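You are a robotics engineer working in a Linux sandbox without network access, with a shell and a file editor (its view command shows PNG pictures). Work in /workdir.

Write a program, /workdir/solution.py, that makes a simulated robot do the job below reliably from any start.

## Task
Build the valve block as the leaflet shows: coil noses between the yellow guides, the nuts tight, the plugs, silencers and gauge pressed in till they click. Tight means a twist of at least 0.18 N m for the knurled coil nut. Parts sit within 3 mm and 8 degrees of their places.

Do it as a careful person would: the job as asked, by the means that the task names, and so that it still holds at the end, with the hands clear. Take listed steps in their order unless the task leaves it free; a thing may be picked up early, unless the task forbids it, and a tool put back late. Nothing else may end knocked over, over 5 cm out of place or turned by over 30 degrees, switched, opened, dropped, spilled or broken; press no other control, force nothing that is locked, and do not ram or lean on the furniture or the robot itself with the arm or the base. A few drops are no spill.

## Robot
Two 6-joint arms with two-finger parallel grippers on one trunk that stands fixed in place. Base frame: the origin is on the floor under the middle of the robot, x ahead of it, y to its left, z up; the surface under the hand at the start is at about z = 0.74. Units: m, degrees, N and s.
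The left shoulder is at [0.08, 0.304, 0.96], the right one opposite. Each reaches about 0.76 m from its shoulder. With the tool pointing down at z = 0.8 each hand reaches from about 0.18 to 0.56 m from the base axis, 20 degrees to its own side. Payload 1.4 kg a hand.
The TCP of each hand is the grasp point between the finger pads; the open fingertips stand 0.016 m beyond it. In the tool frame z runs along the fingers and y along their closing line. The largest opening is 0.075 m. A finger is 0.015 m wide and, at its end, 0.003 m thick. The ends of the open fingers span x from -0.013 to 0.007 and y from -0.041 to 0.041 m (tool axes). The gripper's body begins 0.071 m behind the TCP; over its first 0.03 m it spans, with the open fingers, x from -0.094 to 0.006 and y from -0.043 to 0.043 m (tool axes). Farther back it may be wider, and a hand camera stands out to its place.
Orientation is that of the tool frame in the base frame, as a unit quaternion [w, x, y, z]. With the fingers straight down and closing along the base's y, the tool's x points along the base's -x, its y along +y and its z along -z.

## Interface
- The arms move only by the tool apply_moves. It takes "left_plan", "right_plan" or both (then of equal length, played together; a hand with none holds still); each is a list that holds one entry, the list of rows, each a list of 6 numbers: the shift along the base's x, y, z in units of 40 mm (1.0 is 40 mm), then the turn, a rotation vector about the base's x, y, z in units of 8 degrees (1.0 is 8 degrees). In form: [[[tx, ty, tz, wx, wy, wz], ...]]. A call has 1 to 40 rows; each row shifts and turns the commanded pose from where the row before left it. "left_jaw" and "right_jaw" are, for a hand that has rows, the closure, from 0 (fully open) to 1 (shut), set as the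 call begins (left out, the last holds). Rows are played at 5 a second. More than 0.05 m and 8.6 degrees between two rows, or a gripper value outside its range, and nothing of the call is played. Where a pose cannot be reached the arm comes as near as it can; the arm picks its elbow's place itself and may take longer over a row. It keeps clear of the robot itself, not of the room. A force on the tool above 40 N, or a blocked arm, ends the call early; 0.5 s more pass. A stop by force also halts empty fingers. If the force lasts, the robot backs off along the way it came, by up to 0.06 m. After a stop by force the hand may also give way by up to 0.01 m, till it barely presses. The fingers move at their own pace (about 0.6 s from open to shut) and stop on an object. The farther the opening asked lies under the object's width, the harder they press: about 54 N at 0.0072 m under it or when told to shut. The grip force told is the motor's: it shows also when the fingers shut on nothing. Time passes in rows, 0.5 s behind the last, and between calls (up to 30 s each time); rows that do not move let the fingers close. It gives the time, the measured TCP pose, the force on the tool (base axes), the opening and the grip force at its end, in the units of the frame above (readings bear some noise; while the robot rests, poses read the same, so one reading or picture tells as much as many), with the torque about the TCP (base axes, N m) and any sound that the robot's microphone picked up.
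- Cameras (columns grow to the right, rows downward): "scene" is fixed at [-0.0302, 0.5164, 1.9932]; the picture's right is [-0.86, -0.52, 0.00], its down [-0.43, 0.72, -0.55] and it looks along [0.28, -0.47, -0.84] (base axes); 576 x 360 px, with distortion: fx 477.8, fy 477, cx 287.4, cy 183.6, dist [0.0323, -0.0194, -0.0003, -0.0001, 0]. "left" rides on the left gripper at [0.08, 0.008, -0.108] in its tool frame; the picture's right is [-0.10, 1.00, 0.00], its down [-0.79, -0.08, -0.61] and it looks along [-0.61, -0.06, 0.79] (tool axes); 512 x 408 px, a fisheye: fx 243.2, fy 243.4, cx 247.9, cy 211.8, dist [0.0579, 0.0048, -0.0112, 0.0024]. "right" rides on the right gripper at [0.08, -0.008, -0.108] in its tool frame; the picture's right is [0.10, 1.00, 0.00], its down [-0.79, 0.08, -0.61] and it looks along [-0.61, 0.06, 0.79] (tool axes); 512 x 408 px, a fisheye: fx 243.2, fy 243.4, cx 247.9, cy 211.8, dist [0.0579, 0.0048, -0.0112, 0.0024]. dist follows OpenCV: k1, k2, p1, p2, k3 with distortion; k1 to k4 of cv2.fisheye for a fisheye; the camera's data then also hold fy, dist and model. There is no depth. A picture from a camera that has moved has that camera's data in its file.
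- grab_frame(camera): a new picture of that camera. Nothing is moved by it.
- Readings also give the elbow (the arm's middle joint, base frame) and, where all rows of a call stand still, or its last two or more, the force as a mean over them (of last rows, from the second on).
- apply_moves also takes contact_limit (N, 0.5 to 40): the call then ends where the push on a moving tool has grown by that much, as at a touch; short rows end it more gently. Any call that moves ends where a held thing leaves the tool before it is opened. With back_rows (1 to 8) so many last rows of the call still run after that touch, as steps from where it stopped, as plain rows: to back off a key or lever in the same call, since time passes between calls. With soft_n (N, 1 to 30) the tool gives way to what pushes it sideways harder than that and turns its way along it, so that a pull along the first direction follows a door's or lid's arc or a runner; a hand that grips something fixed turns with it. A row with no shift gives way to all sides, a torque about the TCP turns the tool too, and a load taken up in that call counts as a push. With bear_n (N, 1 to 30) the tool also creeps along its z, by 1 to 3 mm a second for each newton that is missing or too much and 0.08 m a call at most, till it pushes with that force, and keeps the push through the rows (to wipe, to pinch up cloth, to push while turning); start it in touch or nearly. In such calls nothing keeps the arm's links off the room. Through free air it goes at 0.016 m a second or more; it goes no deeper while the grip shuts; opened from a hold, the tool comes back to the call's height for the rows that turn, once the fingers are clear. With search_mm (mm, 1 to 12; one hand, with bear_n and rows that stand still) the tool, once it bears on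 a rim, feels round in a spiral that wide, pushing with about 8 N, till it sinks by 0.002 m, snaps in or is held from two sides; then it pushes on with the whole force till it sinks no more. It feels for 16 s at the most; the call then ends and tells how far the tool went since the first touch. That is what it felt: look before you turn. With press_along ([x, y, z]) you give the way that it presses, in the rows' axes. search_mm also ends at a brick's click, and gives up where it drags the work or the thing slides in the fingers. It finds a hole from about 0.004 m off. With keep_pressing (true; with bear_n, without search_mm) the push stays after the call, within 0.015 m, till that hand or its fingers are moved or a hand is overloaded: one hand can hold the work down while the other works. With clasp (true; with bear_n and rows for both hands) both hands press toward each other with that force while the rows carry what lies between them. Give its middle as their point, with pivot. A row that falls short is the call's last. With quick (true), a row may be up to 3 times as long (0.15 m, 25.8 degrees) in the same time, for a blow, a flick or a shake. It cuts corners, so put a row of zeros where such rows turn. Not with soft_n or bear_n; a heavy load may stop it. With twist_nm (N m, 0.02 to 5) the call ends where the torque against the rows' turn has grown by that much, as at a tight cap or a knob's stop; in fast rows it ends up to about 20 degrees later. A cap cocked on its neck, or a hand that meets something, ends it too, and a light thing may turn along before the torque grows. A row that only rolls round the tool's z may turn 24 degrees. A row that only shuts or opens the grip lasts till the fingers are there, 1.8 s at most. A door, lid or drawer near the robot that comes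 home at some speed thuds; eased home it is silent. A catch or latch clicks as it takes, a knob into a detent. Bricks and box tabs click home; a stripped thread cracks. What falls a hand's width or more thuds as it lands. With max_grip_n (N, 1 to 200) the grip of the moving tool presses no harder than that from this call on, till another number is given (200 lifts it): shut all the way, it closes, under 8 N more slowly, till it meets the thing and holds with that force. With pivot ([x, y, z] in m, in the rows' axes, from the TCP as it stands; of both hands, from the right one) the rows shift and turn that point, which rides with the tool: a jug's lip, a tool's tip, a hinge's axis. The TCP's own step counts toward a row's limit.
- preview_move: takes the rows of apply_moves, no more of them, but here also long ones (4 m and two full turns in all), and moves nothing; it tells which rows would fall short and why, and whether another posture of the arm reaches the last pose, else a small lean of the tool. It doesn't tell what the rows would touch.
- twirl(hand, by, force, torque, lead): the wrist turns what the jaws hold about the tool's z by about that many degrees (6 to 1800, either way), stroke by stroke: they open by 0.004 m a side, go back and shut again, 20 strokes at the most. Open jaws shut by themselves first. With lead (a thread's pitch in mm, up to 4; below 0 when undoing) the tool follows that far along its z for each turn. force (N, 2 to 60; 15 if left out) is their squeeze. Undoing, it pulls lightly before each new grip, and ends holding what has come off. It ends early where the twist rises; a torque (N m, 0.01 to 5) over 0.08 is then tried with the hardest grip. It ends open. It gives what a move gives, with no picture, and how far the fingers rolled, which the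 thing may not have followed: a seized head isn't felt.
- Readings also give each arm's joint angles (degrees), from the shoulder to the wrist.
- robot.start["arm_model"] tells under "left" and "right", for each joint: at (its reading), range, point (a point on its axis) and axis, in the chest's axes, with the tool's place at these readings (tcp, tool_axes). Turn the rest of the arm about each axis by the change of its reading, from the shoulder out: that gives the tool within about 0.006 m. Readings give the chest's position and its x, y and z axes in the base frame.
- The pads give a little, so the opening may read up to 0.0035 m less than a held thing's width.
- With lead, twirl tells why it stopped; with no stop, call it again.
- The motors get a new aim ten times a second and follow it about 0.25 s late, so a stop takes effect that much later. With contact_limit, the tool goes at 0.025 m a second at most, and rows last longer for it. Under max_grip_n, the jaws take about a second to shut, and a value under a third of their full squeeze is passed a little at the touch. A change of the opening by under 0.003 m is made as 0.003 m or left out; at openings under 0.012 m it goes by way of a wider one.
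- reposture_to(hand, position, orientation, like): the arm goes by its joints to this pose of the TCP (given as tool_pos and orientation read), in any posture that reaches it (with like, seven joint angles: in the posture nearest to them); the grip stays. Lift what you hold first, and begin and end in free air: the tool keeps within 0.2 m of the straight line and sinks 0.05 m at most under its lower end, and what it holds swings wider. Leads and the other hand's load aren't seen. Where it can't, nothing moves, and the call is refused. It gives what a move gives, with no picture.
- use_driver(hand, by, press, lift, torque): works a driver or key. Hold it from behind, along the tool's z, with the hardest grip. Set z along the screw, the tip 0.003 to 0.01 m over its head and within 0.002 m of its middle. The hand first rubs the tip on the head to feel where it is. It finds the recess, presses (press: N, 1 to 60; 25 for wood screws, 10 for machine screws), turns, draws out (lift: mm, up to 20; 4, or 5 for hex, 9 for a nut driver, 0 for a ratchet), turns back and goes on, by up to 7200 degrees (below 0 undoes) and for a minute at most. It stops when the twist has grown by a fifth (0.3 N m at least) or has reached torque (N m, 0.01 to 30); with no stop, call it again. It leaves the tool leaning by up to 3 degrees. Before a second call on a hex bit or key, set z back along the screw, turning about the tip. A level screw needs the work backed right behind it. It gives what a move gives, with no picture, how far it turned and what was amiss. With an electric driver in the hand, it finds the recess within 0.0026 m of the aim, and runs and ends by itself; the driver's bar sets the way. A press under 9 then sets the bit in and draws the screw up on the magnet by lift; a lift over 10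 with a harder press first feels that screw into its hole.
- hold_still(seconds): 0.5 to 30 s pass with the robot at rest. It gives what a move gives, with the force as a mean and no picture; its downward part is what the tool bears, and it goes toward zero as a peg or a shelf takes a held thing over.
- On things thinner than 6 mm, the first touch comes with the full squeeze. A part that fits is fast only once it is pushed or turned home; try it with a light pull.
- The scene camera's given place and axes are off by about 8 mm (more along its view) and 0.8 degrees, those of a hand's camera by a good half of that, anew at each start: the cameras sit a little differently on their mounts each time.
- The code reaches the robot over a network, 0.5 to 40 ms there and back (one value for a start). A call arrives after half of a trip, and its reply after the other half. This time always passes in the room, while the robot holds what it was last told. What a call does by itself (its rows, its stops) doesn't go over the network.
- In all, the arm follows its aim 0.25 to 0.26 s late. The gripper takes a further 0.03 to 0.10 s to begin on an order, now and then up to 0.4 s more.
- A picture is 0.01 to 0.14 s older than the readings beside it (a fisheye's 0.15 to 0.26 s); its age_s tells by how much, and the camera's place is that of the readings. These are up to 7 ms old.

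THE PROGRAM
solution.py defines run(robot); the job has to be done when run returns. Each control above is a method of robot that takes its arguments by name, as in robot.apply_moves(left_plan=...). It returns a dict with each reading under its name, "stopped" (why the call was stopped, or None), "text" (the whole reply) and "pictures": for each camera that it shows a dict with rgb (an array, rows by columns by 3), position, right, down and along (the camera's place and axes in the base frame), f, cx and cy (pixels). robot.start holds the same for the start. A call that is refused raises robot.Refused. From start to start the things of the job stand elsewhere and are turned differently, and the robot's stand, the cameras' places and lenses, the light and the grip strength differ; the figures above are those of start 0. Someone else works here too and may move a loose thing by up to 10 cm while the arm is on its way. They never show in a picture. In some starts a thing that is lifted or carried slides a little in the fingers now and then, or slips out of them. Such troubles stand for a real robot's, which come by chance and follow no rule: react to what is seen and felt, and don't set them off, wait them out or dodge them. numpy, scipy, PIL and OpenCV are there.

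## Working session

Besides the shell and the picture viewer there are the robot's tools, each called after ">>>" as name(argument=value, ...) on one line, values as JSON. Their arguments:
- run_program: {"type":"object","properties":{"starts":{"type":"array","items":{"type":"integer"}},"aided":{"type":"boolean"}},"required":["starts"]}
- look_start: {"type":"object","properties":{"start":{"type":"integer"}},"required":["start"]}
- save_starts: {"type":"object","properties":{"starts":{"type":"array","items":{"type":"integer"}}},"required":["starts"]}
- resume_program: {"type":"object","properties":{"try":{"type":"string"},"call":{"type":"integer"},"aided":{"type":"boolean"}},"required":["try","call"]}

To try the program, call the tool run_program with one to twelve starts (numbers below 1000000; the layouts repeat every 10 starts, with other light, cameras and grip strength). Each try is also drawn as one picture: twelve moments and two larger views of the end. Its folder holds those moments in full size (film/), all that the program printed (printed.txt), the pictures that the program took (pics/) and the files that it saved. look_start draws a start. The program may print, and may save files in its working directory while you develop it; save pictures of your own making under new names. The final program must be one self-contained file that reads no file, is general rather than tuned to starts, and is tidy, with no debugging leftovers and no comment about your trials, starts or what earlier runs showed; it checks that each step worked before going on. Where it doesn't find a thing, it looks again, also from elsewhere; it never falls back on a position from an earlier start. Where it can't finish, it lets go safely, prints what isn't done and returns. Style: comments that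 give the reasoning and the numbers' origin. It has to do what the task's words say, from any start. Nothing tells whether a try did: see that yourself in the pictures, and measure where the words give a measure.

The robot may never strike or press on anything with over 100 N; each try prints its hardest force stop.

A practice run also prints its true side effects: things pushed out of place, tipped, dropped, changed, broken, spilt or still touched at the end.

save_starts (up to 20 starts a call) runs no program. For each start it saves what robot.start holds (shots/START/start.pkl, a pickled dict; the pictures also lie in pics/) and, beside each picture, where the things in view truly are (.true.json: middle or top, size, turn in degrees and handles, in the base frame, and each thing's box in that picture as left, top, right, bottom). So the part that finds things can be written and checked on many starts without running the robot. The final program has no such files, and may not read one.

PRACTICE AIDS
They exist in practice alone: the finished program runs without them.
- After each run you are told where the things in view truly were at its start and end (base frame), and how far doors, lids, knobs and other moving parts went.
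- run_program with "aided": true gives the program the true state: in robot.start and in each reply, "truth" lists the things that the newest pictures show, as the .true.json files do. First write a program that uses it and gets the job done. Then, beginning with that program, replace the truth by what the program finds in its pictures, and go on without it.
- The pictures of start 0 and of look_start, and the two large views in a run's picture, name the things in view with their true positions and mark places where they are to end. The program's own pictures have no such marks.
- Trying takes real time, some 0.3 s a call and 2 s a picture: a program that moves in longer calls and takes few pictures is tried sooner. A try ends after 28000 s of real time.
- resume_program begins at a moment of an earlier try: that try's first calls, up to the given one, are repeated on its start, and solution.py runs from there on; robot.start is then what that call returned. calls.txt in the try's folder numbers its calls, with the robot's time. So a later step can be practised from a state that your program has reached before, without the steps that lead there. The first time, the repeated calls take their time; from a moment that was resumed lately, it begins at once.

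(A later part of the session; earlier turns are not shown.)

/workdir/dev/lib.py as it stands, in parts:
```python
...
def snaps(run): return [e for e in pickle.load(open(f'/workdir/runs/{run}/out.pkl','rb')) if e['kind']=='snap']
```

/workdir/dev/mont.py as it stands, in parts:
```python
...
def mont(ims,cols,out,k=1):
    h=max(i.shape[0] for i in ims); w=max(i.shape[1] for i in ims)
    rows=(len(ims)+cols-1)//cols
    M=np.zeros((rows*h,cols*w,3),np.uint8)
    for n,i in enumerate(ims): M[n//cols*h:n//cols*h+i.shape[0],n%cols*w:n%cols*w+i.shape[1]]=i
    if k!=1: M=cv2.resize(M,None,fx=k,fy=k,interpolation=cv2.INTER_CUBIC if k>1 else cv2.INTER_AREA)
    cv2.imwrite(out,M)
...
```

```bash
cd /workdir && cat dev/lib.py dev/mont.py dev/models.py dev/base1.py dev/kin0.py dev/fing2.py
```

```text
import sys,glob,pickle,time,os
sys.path.insert(0,'/workdir/dev')
for f in sorted(glob.glob('/workdir/src/*.py')): exec(compile(open(f).read(),f,'exec'))
from mont import mont
np.set_printoptions(precision=2,suppress=True,linewidth=200)
def draw(view,bodies,scene=None,k=2,crop=None):
    im=cv2.resize(np.clip(view.rgb,0,255).astype(np.uint8)[:,:,::-1],None,fx=k,fy=k,interpolation=cv2.INTER_CUBIC).copy()
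    for b in bodies:
        l,a,st,_=visible_edges(view,b,scene or bodies)
        for p,s in zip(view.project(carry(b.pose,l)),st):
            q=(p+.5)*k-.5; cv2.circle(im,(int(q[0]*16),int(q[1]*16)),12,(0,0,255) if norm(s)>0 else (0,255,0),-1,cv2.LINE_AA,4)
    if crop: im=im[crop[1]*k:crop[3]*k,crop[0]*k:crop[2]*k]
    return im
def snaps(run): return [e for e in pickle.load(open(f'/workdir/runs/{run}/out.pkl','rb')) if e['kind']=='snap']
import sys,cv2,numpy as np
def mont(ims,cols,out,k=1):
    h=max(i.shape[0] for i in ims); w=max(i.shape[1] for i in ims)
    rows=(len(ims)+cols-1)//cols
    M=np.zeros((rows*h,cols*w,3),np.uint8)
    for n,i in enumerate(ims): M[n//cols*h:n//cols*h+i.shape[0],n%cols*w:n%cols*w+i.shape[1]]=i
    if k!=1: M=cv2.resize(M,None,fx=k,fy=k,interpolation=cv2.INTER_CUBIC if k>1 else cv2.INTER_AREA)
    cv2.imwrite(out,M)
if __name__=='__main__':
    ims=[]
    for f in sys.argv[3:]:
        i=cv2.imread(f); cv2.putText(i,f.split('/')[-1][:-4],(4,14),0,0.5,(0,255,255),1); ims.append(i)
    mont(ims,int(sys.argv[1]),'dev/m.png',float(sys.argv[2]))
MP=dict(px=150,py0=-66,py1=66,pz=10,scx=128,scy=-44,scr=3.5,scz=11,bx=121,by1=3,by2=44,bz=44,br=8,br2=8,bzr=40,bh=4.5,gx=-121,gy=23,gz=43.5,gr=9,gzr=40,gh=5.5,p=59,sty=27.5,sr=5,sz1=90,sr2=4.,st=102,sy=-38.4,sz=47,shx=11,shy=8,six=8,siy=5,vx=16,vy0=-8,vy1=55,vz=62,tx=88,ty=-58,ty1=-11.5,tz=40,mx=96,my0=-10.5,my1=58,mz=40,ex=141,ez=30,gdx=10.6,gdy=5.4,gdz=70,gdw=1.5,gdl=5,vsx=10,vsy=48,vsr=1.5)
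def manifold(d):
    g=type('g',(),d)
    S=[box((-g.px,g.px),(g.py0,g.py1),(0,g.pz),'plate'),box((-g.tx,g.tx),(g.ty,g.ty1),(g.pz,g.tz),'grey'),box((-g.mx,g.mx),(g.my0,g.my1),(g.pz,g.mz),'alu'),box((-g.ex,g.ex),(g.my0,g.my1),(g.pz,g.ez),'alu')]
    for x in(-g.scx,g.scx): S+=[rod(x,g.scy,g.scr,mark(g.scz),'alu')]
    for y in(g.by1,g.by2): S+=[rod(g.bx,y,g.br2,(g.ez,g.bzr),'brass'),rod(g.bx,y,g.br,(g.bzr,g.bz),'blue'),rod(g.bx,y,g.bh,mark(g.bz),'hole')]
    S+=[rod(g.gx,g.gy,g.gr,(g.ez,g.gzr),'brass'),rod(g.gx,g.gy,g.gr,(g.gzr,g.gz),'black'),rod(g.gx,g.gy,g.gh,mark(g.gz),'hole')]
    for x in(-g.p,0,g.p):
        S+=[box((x-g.vx,x+g.vx),(g.vy0,g.vy1),(g.mz,g.vz),'alu'),rod(x,g.sty,g.sr,(g.vz,g.sz1),'steel'),rod(x,g.sty,g.sr2,(g.sz1,g.st),'steel')]
        for s in(-1,1):
            S+=[slab(x+s*g.gdx,g.gdy,g.gdw,g.gdl,(g.vz,g.gdz),'yellow'),slab(x+s*(g.shx+g.six)/2,g.sy,(g.shx-g.six)/2,g.shy,(g.tz,g.sz),'black'),slab(x,g.sy+s*(g.shy+g.siy)/2,g.shx,(g.shy-g.siy)/2,(g.tz,g.sz),'black'),rod(x+s*g.vsx,g.vsy,g.vsr,mark(g.vz+.3),'hole')]
    return S
def reshape(shape,solids):
    n=Shape(solids); return n
def bundle(items,builders,par,fixed,iters=(3,2.5,2,2,1.5,1.5,1.5),lens=False,verbose=True):
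    """items: list of (view, {body: spread}, scene, cam_spread); builders: name->fn(par)"""
    K=[k for k in par if k not in fixed]; par0=dict(par)
    def arr(p): 
        out={}
        for n,f in builders.items():
            S=f(p); lo=np.array([s[1] for s in S],float); hi=np.array([s[2] for s in S],float); out[n]=((lo+hi)/2,(hi-lo)/2)
        return out
    for reach in iters:
        shapes={n:Shape(f(par)) for n,f in builders.items()}; A=arr(par); D=[]
        for k in K:
            B=arr({**par,k:par[k]+0.01}); D.append({n:((B[n][0]-A[n][0])*100,(B[n][1]-A[n][1])*100) for n in A})
        H=np.eye(len(K)+3)*0.05; g=np.zeros(len(K)+3); allm=[]
        if not lens: H[-3:,-3:]=np.eye(3)*1e9
        for v,free,scene,cs in items:
            for b in scene: b.shape=shapes.get(b.name,b.shape)
            fit(v,scene,free,cs,(reach,reach))
            rows=[];ms=[];cs_=[]; nb=len(free)
            for j,b in enumerate(free):
                l,a,st,so=visible_edges(v,b,scene); R=b.pose[:3,:3]; P=carry(b.pose,l)
                m,c,G=edge_terms(v,P,a@R.T,st,reach); row=np.zeros((len(m),len(K)+3+6+6*nb))
                if b.name in builders:
                    pl=(l-b.shape.middle[so])/b.shape.half[so]
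                    for i in range(len(K)): row[:,i]=((D[i][b.name][0][so]+pl*D[i][b.name][1][so])*(G@R)).sum(1)
                px=v.project(P); ac=unit(v.project(P+.5*a@R.T)-px)@np.array([[0,1.],[-1,0]]); n0=len(K)
                row[:,n0]=((px-v.centre)*ac).sum(1)/243; row[:,n0+1:n0+3]=ac
                row[:,n0+3:n0+9]=-np.c_[G,np.cross(P-v.pose[:3,3],G)]; row[:,n0+9+6*j:n0+15+6*j]=np.c_[G@R,np.cross(l,G@R)]
                rows.append(row);ms.append(m);cs_.append(c)
            R_=np.vstack(rows);m=np.concatenate(ms);c=np.concatenate(cs_); w=c/(1+(m/(0.5*reach))**2)**2; allm.append(m[c>.3])
            h=R_.T@(R_*w[:,None]); gg=R_.T@(w*m); n=len(K)+3
            sp=np.concatenate([cs,*free.values()]); hh=h[n:,n:]+np.diag(1/np.maximum(sp,1e-6)**2)
            H+=h[:n,:n]-h[:n,n:]@np.linalg.solve(hh,h[n:,:n]); g+=gg[:n]-h[:n,n:]@np.linalg.solve(hh,gg[n:])
        d=np.linalg.solve(H,g)
        for k,x in zip(K,d): par[k]+=np.clip(1.4*x,-1,1)
        for v,*_ in items: v.focal=v.focal+d[-3]; v.centre=v.centre+d[-2:]
        if verbose: print(reach,np.median(np.abs(np.concatenate(allm))).round(3),items[0][0].focal,items[0][0].centre)
    print(', '.join(f'{k}={par[k]:.2f}' for k in par))
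PP=dict(hx=88,hy=64,hz=10,ny=-37,nhx=10.3,nhy=7.3,nix=7.3,niy=4.3,nz=18,sny=29.5,snr=7.5,snz=23.5,gnr=9,gnz=23.5,
 px=11,py=8,pz0=9,pz=27,pfx=7,pfy=4,lr=3,lz=28, sr=7.5,sz=46,sz0=14,sz1=19,sbr=7.5,ssr=3.7, gr=20,gz=42,gz0=24,gdr=18.5,gsr=5.7,
 cx=12,cy0=-15,cy1=15,cz=30,chr=5.3,cnx=7,cny=-27,cnz0=1,cnz=22,cly=9,clz0=8,clz1=24, hz0=4,nz0=3,nr0=8,nr=13,nh=16,nhr=4.5)
def G(d): return type('g',(),d)
def fholder(d):
    g=G(d); S=[slab(0,0,g.hx,g.hy,(g.hz0,g.hz),'grey')]
    for x in(-60,0,60):
        for s in(-1,1): S+=[slab(x+s*(g.nhx+g.nix)/2,g.ny,(g.nhx-g.nix)/2,g.nhy,(g.hz,g.nz),'grey'),slab(x,g.ny+s*(g.nhy+g.niy)/2,g.nhx,(g.nhy-g.niy)/2,(g.hz,g.nz),'grey')]
        S+=[rod(x,g.sny,g.snr if x<1 else g.gnr,(g.hz,g.snz if x<1 else g.gnz),'grey')]
    return S
def sholder(d):
    g=G(d); return [slab(0,0,g.hx,g.hy,(g.hz0,g.hz),'grey')]
def plug(d):
    g=G(d); return [slab(0,0,g.px,g.py,(g.pz0,g.pz),'orange'),slab(0,0,g.pfx,g.pfy,(0,g.pz0),'black'),rod(0,0,g.lr,mark(g.lz),'lamp')]
def silencer(d):
    g=G(d); return [rod(0,0,g.sr,(g.sz1,g.sz),'white'),rod(0,0,g.sbr,(g.sz0,g.sz1),'blue'),rod(0,0,g.ssr,(0,g.sz0),'blue')]
def gauge(d):
    g=G(d); return [rod(0,0,g.gr,(g.gz0,g.gz),'black'),rod(0,0,g.gdr,mark(g.gz),'white'),rod(0,0,g.gsr,(0,g.gz0),'brass')]
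def coil(d):
    g=G(d); return [box((-g.cx,g.cx),(g.cy0,g.cy1),(0,g.cz),'black'),box((-g.cnx,g.cnx),(g.cny,g.cy0),(g.cnz0,g.cnz),'grey'),rod(0,0,g.chr,mark(g.cz),'hole')]+[box(mark(s*g.cx),(-g.cly,g.cly),(g.clz0,g.clz1),'white') for s in(-1,1)]
def nut(d):
    g=G(d); return [rod(0,0,g.nr,(g.nz0,g.nh),'yellow'),rod(0,0,g.nr0,(0,g.nz0),'yellow'),rod(0,0,g.nhr,mark(g.nh),'hole')]
BLD=dict(fholder=fholder,sholder=sholder,plug=plug,silencer=silencer,gauge=gauge,coil=coil,nut=nut)
NM={'fittings holder':'fholder','solenoid holder':'sholder','indicator plug':'plug','silencer':'silencer','pressure gauge':'gauge','solenoid coil':'coil','knurled coil nut':'nut'}
def truth_bodies(things,shapes):
    out=[]
    for t in things:
        if t['name'] not in NM: continue
        n=NM[t['name']]; p=upright(t['centre'][0]*1e3,t['centre'][1]*1e3,740 if 'holder' in n else 750,t['yaw']*DEG)
        if n=='coil': p=p@pose((0,6,0))
        out.append(Body(n,shapes[n],p))
    return out
import numpy as np, pickle, time, cv2
from scipy.spatial.transform import Rotation as Rot
IDS={0: -0.0302, 1: 0.1431, 2: -0.5723, 3: 0.136, 4: 0.1406, 5: 0.2981, 6: 0.1002, 7: 0.2868, 8: 0.0447, 9: 0.1681, 10: 0.1995, 11: 0.2935, 12: -0.3247, 13: 0.2494, 14: 0.1758, 15: 0.2677, 16: 0.2159, 17: 0.1919, 18: -0.1128, 19: 0.2032}
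def start_id(robot):
    x=robot.start['pictures']['scene']['position'][0]
    return min(IDS,key=lambda s:abs(IDS[s]-x))
def rv(v): return Rot.from_rotvec(v).as_matrix()
def lg(R): return Rot.from_matrix(R).as_rotvec()
def q2R(q): return Rot.from_quat([q[1],q[2],q[3],q[0]]).as_matrix()
DOWN=np.diag([-1.,1,-1])
def ori(yaw,tilt=0,roll=0):
    return rv([0,0,np.radians(yaw)])@rv([0,-np.radians(tilt),0])@rv([np.radians(roll),0,0])@DOWN
LOG=[]
class Arm:
    def __init__(s,robot,side):
        s.robot=robot; s.side=side; s.take(robot.start); s.cp,s.cR=s.p.copy(),s.R.copy()
    def take(s,r):
        s.r=r; s.p=np.array(r[s.side+'_tool_pos']); s.R=q2R(r[s.side+'_orientation']); s.F=np.array(r[s.side+'_wrist_force'])
    def go(s,p,R=None,step=0.03,n=None,tail=0,tag='',**kw):
        R=s.cR if R is None else R
        d=np.array(p)-s.cp; w=lg(R@s.cR.T)
        n=n or int(max(1,np.ceil(np.linalg.norm(d)/step),np.ceil(np.degrees(np.linalg.norm(w))/7)))
        rows=[[*map(float,d/n/0.04),*map(float,np.degrees(w)/n/8)]]*n+[[0.]*6]*tail
        if 'jaw' in kw: kw[s.side+'_jaw']=kw.pop('jaw')
        r=s.robot.apply_moves(**{s.side+'_plan':[rows]},**kw)
        s.cp,s.cR=np.array(p,float),R; s.take(r)
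        LOG.append(dict(kind='go',side=s.side,cp=s.cp.copy(),cR=R.copy(),r=dict(r),tag=tag,kw=kw))
        return r
    def snap(s,tag='',cam=None):
        r=s.robot.grab_frame(camera=cam or s.side)
        LOG.append(dict(kind='snap',side=s.side,pic=r['pictures'][cam or s.side],r=dict(s.r),truth=r.get('truth'),tag=tag))
def save(): pickle.dump(LOG,open('out.pkl','wb'))
import numpy as np, pickle
from scipy.spatial.transform import Rotation as Rot
def rv(v): return Rot.from_rotvec(v).as_matrix()
def lg(R): return Rot.from_matrix(R).as_rotvec()
def q2R(q): return Rot.from_quat([q[1],q[2],q[3],q[0]]).as_matrix()
J=[0,1,3,4,5,6]
class Model:
    def __init__(s,m):
        s.at=np.radians(m['at'])[J]; s.pt=np.array(m['point'])[J]+[0,0,0.96]; s.ax=np.array(m['axis'])[J]; s.ax/=np.linalg.norm(s.ax,axis=1)[:,None]
        s.tcp=np.array(m['tcp'])+[0,0,0.96]; s.R=np.array(m['tool_axes']).T
    def fk(s,q):
        R=np.eye(3); t=np.zeros(3); P=[];A=[]
        for i in range(6):
            P.append(R@s.pt[i]+t); A.append(R@s.ax[i])
            r=rv(s.ax[i]*(q[i]-s.at[i])); t=t+R@(s.pt[i]-r@s.pt[i]); R=R@r
        p=R@s.tcp+t; P=np.array(P);A=np.array(A)
        return p,R@s.R,np.vstack([np.cross(A,p-P).T,A.T])
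    def ik(s,p,R,q):
        q=q.copy()
        for k in range(20):
            p1,R1,Jm=s.fk(q); q+=np.linalg.solve(Jm,np.r_[p-p1,lg(R@R1.T)])
        return q
__name__='x'
exec(open('dev/fing1.py').read())
v=View(data[46][2]); v.pose=shifted(mount('right'),[0,-5.8,0])
def bp(u,x=8):
    r=v.rays(np.array([u]))[0]; e=v.pose[:3,3]; return e+r*(x-e[0])/r[0]
print([bp(u) for u in((186,303),(250,307),(258,315),(258,330),(262,333),(308,333))],bp((313,320),-40),bp((183,295),-40),bp((314,230),-12),bp((193,210),-12))
V=dict(tip=[5.8,2.2,15.5],kink=[6,7,-12.6],sh=[7.8,23.2,-54.8],base=[7.9,22.8,-63],in0=[-6.3,0.5,15],in1=[-45,1,-45],
 r0=bp((190,303))*[1,-1,1]-[0,37.5,0],r1=bp((247,307))*[1,-1,1]-[0,37.5,0],e0=bp((258,316))*[1,-1,1]-[0,37.5,0],e1=bp((258.5,329))*[1,-1,1]-[0,37.5,0],b0=bp((266,333)),b1=bp((302,333)))
def segs(V,w,side):
    m=np.array([1,1 if side=='right' else -1,1]); out=[]
    for f in(1,-1):
        P={k:(np.array(v)+[0,w/2,0])*[1,f,1]*m for k,v in V.items()}; sg=-f*m[1]
        out+=[(P['tip'],P['kink'],sg,8),(P['kink'],P['sh'],sg,10),(P['sh'],P['base'],sg,3)]
        if w>30: out+=[(P['in1']*.85+P['in0']*.15,P['in0'],sg,12)]
        if f==-1 and w>70: out+=[(P['r1'],P['r0'],sg,8),(P['e1'],P['e0'],sg,4)]
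    if w>70: out+=[(np.array(V['b0'])*m,np.array(V['b1'])*m,-m[1],6)]
    return out
views=[(key,side,View(pic),w) for key,side,pic,w in data]
M={}
g=np.arange(-8,8.1,1.5); grid=np.stack(np.meshgrid(g,g,g),-1).reshape(-1,3)
for key,side,v,w in views:
    if key in M: continue
    v.pose=mount(side); P,T=samples(V,w,side); px=v.project(P); ac=unit(v.project(P+.5*T)-px)@np.array([[0,1.],[-1,0]])
    px=v.project(P[None]-grid[:,None]); lum=np.log(v.image[...,0]+10)
    sc=np.clip(v.sample(px+2.5*ac,lum)-v.sample(px-2.5*ac,lum),-.2,.5).mean(1); M[key]=np.r_[grid[sc.argmax()],0,0,0]
keys=list(M); K=list(V); x=np.concatenate([np.ravel([V[k] for k in K])]+[M[k] for k in keys]); x0=x.copy(); nv=3*len(K)
def campose(side,m): return shifted(turned(mount(side),m[3:],mount(side)[:3,3]),m[:3])
for reach in(6,5,4,3,2.5,2,2,2,1.5,1.5,1.5):
    V=dict(zip(K,x[:nv].reshape(-1,3))); rows=[];ms=[];cs=[]
    for key,side,v,w in views:
        j=nv+6*keys.index(key); v.pose=campose(side,x[j:j+6]); P,T=samples(V,w,side)
        m,c,G=edge_terms(v,P,T,np.tile([80,0,0],(len(P),1)),reach); row=np.zeros((len(m),len(x)))
        row[:,j:j+6]=-np.c_[G,np.cross(P-v.pose[:3,3],G)]
        for i in range(nv):
            y=x[:nv].copy(); y[i]+=.1; row[:,i]=((samples(dict(zip(K,y.reshape(-1,3))),w,side)[0]-P)*G).sum(1)*10
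        rows.append(row);ms.append(m);cs.append(c)
    prior=np.diag(1/np.r_[[6.]*nv,np.tile([3,3,3,.008,.008,.008],len(keys))]**2); prior[2,2]=100
    off=x.copy(); off[:nv]-=x0[:nv]
    ch,inf=robust_step(np.vstack(rows),np.concatenate(ms),np.concatenate(cs)*4,reach,prior,off); x+=ch
print(np.median(np.abs(np.concatenate(ms))))
for k,p in zip(K,x[:nv].reshape(-1,3)): print(k,p)
m=x[nv:].reshape(-1,6)*[1,1,1,57.3,57.3,57.3]; print(m[:8]); print(m[0:40:2].mean(0),m[1:40:2].mean(0),m.std(0),np.abs(m).max(0))
print([round(float(np.mean(np.abs(a)<.7)),2) for a in ms])
pickle.dump((dict(zip(K,x[:nv].reshape(-1,3))),dict(zip(keys,x[nv:].reshape(-1,6)))),open('dev/hand.pkl','wb'))
ims=[]
for k in (0,47,49,51):
    key,side,v,w=views[k]; P,T=samples(V,w,side); im=cv2.resize(data[k][2]['rgb'][:,:,::-1],None,fx=2,fy=2)
    for p in v.project(P): cv2.circle(im,tuple(((2*p+.5)*16).astype(int)),16,(0,0,255),-1,cv2.LINE_AA,4)
    ims.append(im[340:740,100:900])
mont(ims,2,'dev/m.png')
```

```bash
cd /workdir && cat dev/fing1.py; cat solution.py; python3 -c "
import pickle
print(pickle.load(open('dev/PP.pkl','rb')))
x=pickle.load(open('dev/MP.pkl','rb')); print(x if isinstance(x,dict) else x[0])
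s=pickle.load(open('shots/0/start.pkl','rb')); print(s.keys()); print(s['arm_model'])
"; ls start0/pics shots/0
```

```text
exec(open('dev/lib.py').read())
from scipy.optimize import least_squares
def mount(side):
    s=1 if side=='right' else -1
    r=unit(np.array([.0985*s,.995,0]));a=np.array([-.608,.06*s,.792]);a=unit(a-r*(a@r)); return pose((80,-8*s,-107.5),np.c_[r,np.cross(a,r),a])
V=dict(tip=[5.8,2.2,15.5],kink=[6,7,-12.6],sh=[7.8,23.2,-54.8],base=[7.9,22.8,-63],in0=[-6.3,0.5,15],in1=[-45,4,-55],
 r0=[8,10,-63],r1=[8,-44,-63],r2=[7,-45,-70],b0=[6,-30,-71],b1=[6,40,-71],lo=[-30,22.8,-63])
import copy
data=[]
for s in range(20):
    st=pickle.load(open(f'shots/{s}/start.pkl','rb'))
    for side in('left','right'): data.append(((s,side),side,st['pictures'][side],75.))
for s in(0,10,20,30):
    for e in pickle.load(open(f'runs/004_start{s}/out.pkl','rb'))[4:10]: data.append(((s,'right'),'right',e['pictures']['right'],e['read']['right_width']*1e3))
def segs(V,w,side):
    """(p,q,sign): sign*across points from dark to light"""
    m=np.array([1,1 if side=='right' else -1,1]); out=[]
    for f in(1,-1):
        P={k:(np.array(v)+[0,w/2,0])*[1,f,1]*m for k,v in V.items()}; sg=f*m[1]
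        out+=[(P['tip'],P['kink'],sg,6),(P['kink'],P['sh'],sg,10),(P['sh'],P['base'],sg,3)]
        if w>30: out+=[(P['in1']*.85+P['in0']*.15,P['in0'],sg,12)]
        if f==-1 and w>70: out+=[(P['r1'],P['r0'],sg,8),(P['r2'],P['r1'],sg,2)]
    if w>70: out+=[(np.array([V['b0'][0],12,V['b0'][2]])*m,np.array([V['b0'][0],38,V['b0'][2]])*m,m[1],6)]
    return out
def samples(V,w,side):
    P=[];T=[]
    for p,q,sg,n in segs(V,w,side):
        t=(np.arange(n)+.6)/(n+.2); P.append(p+t[:,None]*(q-p)); T.append(np.tile(unit(q-p)*sg,(n,1)))
    return np.vstack(P),np.vstack(T)
if __name__=='__main__':
    ims=[]
    for k in (21,43+4):
        key,side,pic,w=data[k]; v=View(pic); v.pose=shifted(mount(side),[0,-5.8,0]); P,T=samples(V,w,side); px=v.project(P); ac=unit(v.project(P+.5*T)-px)@np.array([[0,1.],[-1,0]])
        im=cv2.resize(pic['rgb'][:,:,::-1],None,fx=2,fy=2)
        for p,a in zip(px,ac): cv2.line(im,tuple((2*p+.5).astype(int)),tuple((2*p+8*a).astype(int)),(0,0,255)); cv2.circle(im,tuple((2*p+.5).astype(int)),2,(0,255,0),-1)
        ims.append(im[340:760,100:900])
    mont(ims,2,'dev/m.png')
import numpy as np, pickle, time, cv2
from scipy.spatial.transform import Rotation as Rot
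IDS={0: -0.0302, 1: 0.1431, 2: -0.5723, 3: 0.136, 4: 0.1406, 5: 0.2981, 6: 0.1002, 7: 0.2868, 8: 0.0447, 9: 0.1681, 10: 0.1995, 11: 0.2935, 12: -0.3247, 13: 0.2494, 14: 0.1758, 15: 0.2677, 16: 0.2159, 17: 0.1919, 18: -0.1128, 19: 0.2032}
def start_id(robot):
    x=robot.start['pictures']['scene']['position'][0]
    return min(IDS,key=lambda s:abs(IDS[s]-x))
def rv(v): return Rot.from_rotvec(v).as_matrix()
def lg(R): return Rot.from_matrix(R).as_rotvec()
def q2R(q): return Rot.from_quat([q[1],q[2],q[3],q[0]]).as_matrix()
DOWN=np.diag([-1.,1,-1])
def ori(yaw,tilt=0,roll=0):
    return rv([0,0,np.radians(yaw)])@rv([0,-np.radians(tilt),0])@rv([np.radians(roll),0,0])@DOWN
LOG=[]
class Arm:
    def __init__(s,robot,side):
        s.robot=robot; s.side=side; s.take(robot.start); s.cp,s.cR=s.p.copy(),s.R.copy()
    def take(s,r):
        s.r=r; s.p=np.array(r[s.side+'_tool_pos']); s.R=q2R(r[s.side+'_orientation']); s.F=np.array(r[s.side+'_wrist_force'])
    def go(s,p,R=None,step=0.03,n=None,tail=0,tag='',**kw):
        R=s.cR if R is None else R
        d=np.array(p)-s.cp; w=lg(R@s.cR.T)
        n=n or int(max(1,np.ceil(np.linalg.norm(d)/step),np.ceil(np.degrees(np.linalg.norm(w))/7)))
        rows=[[*map(float,d/n/0.04),*map(float,np.degrees(w)/n/8)]]*n+[[0.]*6]*tail
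        if 'jaw' in kw: kw[s.side+'_jaw']=kw.pop('jaw')
        r=s.robot.apply_moves(**{s.side+'_plan':[rows]},**kw)
        s.cp,s.cR=np.array(p,float),R; s.take(r)
        LOG.append(dict(kind='go',side=s.side,cp=s.cp.copy(),cR=R.copy(),r=dict(r),tag=tag,kw=kw))
        return r
    def snap(s,tag='',cam=None):
        r=s.robot.grab_frame(camera=cam or s.side)
        LOG.append(dict(kind='snap',side=s.side,pic=r['pictures'][cam or s.side],r=dict(s.r),truth=r.get('truth'),tag=tag))
def save(): pickle.dump(LOG,open('out.pkl','wb'))
def run(robot):
    A=Arm(robot,'right'); L=Arm(robot,'left'); s=start_id(robot)
    if s==10:
        A.go([0.35,-0.25,0.95],ori(0,0))
        for p,y,t in [([0.48,-0.2,0.95],0,0),([0.42,-0.2,0.87],0,0),([0.50,-0.19,0.865],0,10),([0.58,-0.19,0.865],0,20),([0.40,-0.19,0.865],0,35),([0.5,-0.19,0.865],0,40),
                      ([0.38,-0.16,0.865],60,20),([0.46,-0.16,0.865],60,20),([0.55,-0.15,0.865],60,20),([0.54,-0.14,0.865],100,10),([0.45,-0.14,0.865],100,10),([0.36,-0.15,0.865],100,10),([0.45,-0.12,0.92],97,10),
                      ([0.45,-0.19,0.865],80,35),([0.36,-0.19,0.865],80,35),([0.54,-0.19,0.865],70,35),([0.45,-0.2,0.9],0,10),
                      ([0.36,-0.22,0.865],-80,10),([0.45,-0.21,0.865],-80,10),([0.54,-0.20,0.865],-80,0),([0.45,-0.25,0.92],-83,0),([0.42,-0.19,0.865],-60,30),([0.5,-0.19,0.865],-50,30),
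                      ([0.48,-0.43,0.87],0,10),([0.47,-0.43,0.815],0,10),([0.54,-0.43,0.815],0,20),([0.47,-0.40,0.815],0,40),([0.53,-0.40,0.815],0,45),([0.53,-0.47,0.815],-20,45),([0.47,-0.42,0.815],-70,20),([0.47,-0.39,0.815],70,20),([0.47,-0.43,0.815],40,35),([0.47,-0.43,0.815],-50,40)]:
            A.go(p,ori(y,t),tail=2); A.snap()
        A.go([0.3,-0.45,0.97],ori(0,0))
        for p,y,t in [([0.53,0.08,0.87],-20,10),([0.55,0.08,0.80],17,20),([0.58,0.09,0.80],17,30),([0.53,0.08,0.80],10,45),([0.54,0.10,0.80],-60,20),([0.54,0.10,0.80],-73,40),([0.55,0.05,0.80],-30,40),([0.50,0.05,0.80],-30,10),([0.47,0.08,0.80],60,10)]:
            L.go(p,ori(y,t),tail=2); L.snap()
    if s==0:
        A.go([0.45,-0.2,0.9],ori(10,10),tail=2)
        for ax in range(3):
            e=np.eye(3)[ax]*0.001
            for sg in [1]*7+[-1]*14+[1]*7:
                A.go(A.cp+sg*e,tag=f'ax{ax}')
        for k in range(10):
            A.go(A.cp,tail=4,tag='rest')
    if s==2:
        for tilt,x in [(10,0.40),(0,0.40),(35,0.45)]:
            A.go([x,-0.55,0.85],ori(-30,tilt),jaw=1)
            A.go([x,-0.55,0.765],tail=2)
            for k in range(14):
                A.go(A.cp+[0,0,-0.003],tail=2,tag=f'press{tilt}')
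                if A.F[2]>28: break
            for k in range(5): A.go(A.cp+[0,0,0.005],tail=2,tag=f'rel{tilt}')
            A.go([x,-0.55,0.85])
    if s==12:
        A.go([0.45,-0.285,0.88],ori(0,10),jaw=1)
        A.go([0.45,-0.285,0.775],tail=2)
        for k in range(14):
            A.go(A.cp+[0,0.012,0],lg and rv([np.radians(1.8),0,0])@A.cR if k>2 else None,tail=2,tag='push')
            if A.F[1]<-30: break
        A.snap(cam='scene')
        A.go([0.45,-0.285,0.775],ori(0,10)); A.go([0.45,-0.285,0.88])
    save()
{'hx': 88, 'hy': 64, 'hz': 10, 'ny': np.float64(-35.81819295457457), 'nhx': np.float64(10.997213151390065), 'nhy': np.float64(7.9595770566399855), 'nix': np.float64(8.211545070888912), 'niy': np.float64(5.123982420731996), 'nz': np.float64(17.747888587130596), 'sny': np.float64(30.457384687440168), 'snr': np.float64(8.313052599615604), 'snz': np.float64(24.570883343719952), 'gnr': np.float64(9.244946056226958), 'gnz': np.float64(24.421877090555867), 'px': np.float64(10.489193394355587), 'py': np.float64(7.665213244865393), 'pz0': np.float64(8.058295744714169), 'pz': np.float64(26.796125965813207), 'pfx': np.float64(7.183831102014375), 'pfy': np.float64(4.211759050759924), 'lr': np.float64(2.9671123328273534), 'lz': np.float64(28.402029071455303), 'sr': np.float64(7.7875463954504625), 'sz': np.float64(44.96961904056238), 'sz0': np.float64(14.414044055019074), 'sz1': np.float64(19.432235129719544), 'sbr': np.float64(7.922266790337993), 'ssr': np.float64(3.7), 'gr': np.float64(19.687217153515338), 'gz': np.float64(42.51042802117034), 'gz0': np.float64(24.06874557086289), 'gdr': np.float64(18.03197638367817), 'gsr': np.float64(6.510293835019267), 'cx': np.float64(11.95651872469251), 'cy0': np.float64(-15.377259220831796), 'cy1': np.float64(14.733372869610502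), 'cz': np.float64(29.509408489710804), 'chr': np.float64(4.945076367004411), 'cnx': np.float64(6.925268953092193), 'cny': np.float64(-27.786437279729007), 'cnz0': 1, 'cnz': np.float64(21.778515289412674), 'cly': np.float64(10.468167582801486), 'clz0': np.float64(6.853432521889732), 'clz1': np.float64(23.96764524762291), 'hz0': np.float64(1.5620026320744151), 'nz0': np.float64(5.2439065910078675), 'nr0': np.float64(6.1194184233830615), 'nr': np.float64(12.764322163570887), 'nh': np.float64(16.39492565366284), 'nhr': np.float64(4.273759333821491)}
{'px': 150, 'py0': -66, 'py1': np.float64(65.97986727122361), 'pz': 10, 'scx': np.float64(125.14812742112535), 'scy': np.float64(-43.09617899962178), 'scr': np.float64(4.053796287695216), 'scz': np.float64(13.130324461933354), 'bx': np.float64(118.34577046891162), 'by1': np.float64(3.091415786382062), 'by2': np.float64(43.17866020892218), 'bz': np.float64(46.22125412508259), 'br': np.float64(8.60113480993392), 'br2': np.float64(8.504848018487973), 'bzr': np.float64(45.76975512084247), 'bh': np.float64(3.8411256650727137), 'gx': np.float64(-118.11958395959107), 'gy': np.float64(22.00130470583527), 'gz': np.float64(47.05357295017985), 'gr': np.float64(9.478670160004626), 'gzr': np.float64(44.34158763453699), 'gh': np.float64(6.037058403107664), 'p': np.float64(58.11829332916738), 'sty': np.float64(26.197141303701585), 'sr': np.float64(4.692483498263882), 'sz1': np.float64(87.39125760946222), 'sr2': np.float64(4.1720842550884365), 'st': np.float64(101.34607293591966), 'sy': np.float64(-37.9898912589766), 'sz': np.float64(49.27681019595652), 'shx': np.float64(10.311384635020863), 'shy': np.float64(7.305363486951353), 'six': np.float64(7.306020467630188), 'siy': np.float64(4.272576361331236), 'vx': np.float64(15.665256341118035), 'vy0':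 np.float64(-8.293163920652649), 'vy1': np.float64(53.52649769041012), 'vz': np.float64(62.71142440345334), 'tx': np.float64(86.87967013003252), 'ty': np.float64(-57.121597102183664), 'ty1': np.float64(-10.74199283962406), 'tz': np.float64(41.053803692630275), 'mx': np.float64(94.40324470062592), 'my0': np.float64(-10.562357071791746), 'my1': np.float64(56.534303974367845), 'mz': np.float64(40.70535250568219), 'ex': np.float64(137.5404920142815), 'ez': np.float64(32.48248469157011), 'gdx': np.float64(10.195771231129715), 'gdy': np.float64(4.621476176477405), 'gdz': np.float64(71.31298396231864), 'gdw': np.float64(2.251645722156662), 'gdl': np.float64(4.83099091233359), 'vsx': np.float64(9.968094021231567), 'vsy': np.float64(49.03273329826446), 'vsr': np.float64(1.3323414534699778)}
dict_keys(['stopped', 'text', 't', 'left_tool_pos', 'left_orientation', 'left_wrist_force', 'left_moment', 'left_width', 'left_grasp_force', 'left_joint angles', 'left_elbow', 'right_tool_pos', 'right_orientation', 'right_wrist_force', 'right_moment', 'right_width', 'right_grasp_force', 'right_joint angles', 'right_elbow', 'chest position', 'chest axes', 'pictures', 'arm_model'])
{'left': {'at': [-12.61, 6.81, 0.0, 99.13, 74.35, 91.01, -12.53], 'range': [[-148.0, 173.0], [-88.0, 118.0], [0.0, 0.0], [2.0, 175.0], [-88.0, 88.0], [2.0, 178.0], [-118.0, 118.0]], 'point': [[0.06, 0.3, -0.0409], [0.0795, 0.3043, 0.0], [0.0795, 0.3043, 0.0], [0.1101, 0.3112, 0.2621], [0.356, 0.3662, 0.2525], [0.3942, 0.3748, 0.1784], [0.3554, 0.3667, 0.1433]], 'axis': [[0.0, 0.0, -1.0], [-0.2183, 0.9759, 0.0], [0.0, 0.0, 0.0], [-0.2183, 0.9759, 0.0], [-0.2183, 0.9759, 0.0], [0.9759, 0.2183, -0.005], [0.0087, -0.0161, 0.9998]], 'slides': [False, False, False, False, False, False, False], 'tcp': [0.3102, 0.3687, 0.0127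], 'tool_axes': [[-1.0, -0.0013, 0.0087], [-0.0012, 0.9999, 0.0161], [-0.0087, 0.0161, -0.9998]]}, 'right': {'at': [-54.82, 1.71, 0.0, 104.32, 73.14, 90.35, -54.79], 'range': [[-148.0, 173.0], [-88.0, 118.0], [0.0, 0.0], [2.0, 175.0], [-88.0, 88.0], [2.0, 178.0], [-118.0, 118.0]], 'point': [[0.06, -0.3, -0.0409], [0.0715, -0.3163, 0.0], [0.0715, -0.3163, 0.0], [0.0761, -0.3228, 0.2639], [0.2213, -0.5288, 0.2539], [0.2446, -0.5619, 0.1804], [0.222, -0.5302, 0.1446]], 'axis': [[0.0, 0.0, 1.0], [0.8173, 0.5761, 0.0], [0.0, 0.0, 0.0], [0.8173, 0.5761, 0.0], [0.8173, 0.5761, 0.0], [-0.5761, 0.8173, -0.0143], [0.0032, -0.0153, -0.9999]], 'slides': [False, False, False, False, False, False, False], 'tcp': [0.1784, -0.5322, 0.0135], 'tool_axes': [[-1.0, 0.0005, -0.0032], [0.0005, 0.9999, -0.0153], [0.0032, -0.0153, -0.9999]]}}
shots/0:
pics
start.pkl

start0/pics:
000_left.json
000_left.png
000_right.json
000_right.png
000_scene.json
000_scene.png
```

View /workdir/start0/pics/000_scene.png

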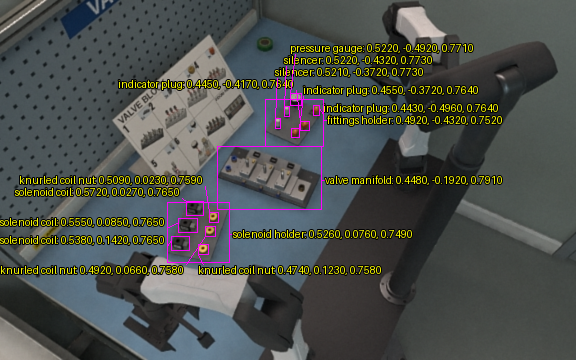

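```bash
cd /workdir && cat > dev/t4.py <<'E'
from lib import *
S=snaps('005_start10')
ims=[S[i]['pic']['rgb'][:,:,::-1].copy() for i in (0,5,12,20,24,29,33,36,40)]
mont(ims,3,'dev/m.png')
E
python3 dev/t4.py
```

```text
(no output)
```

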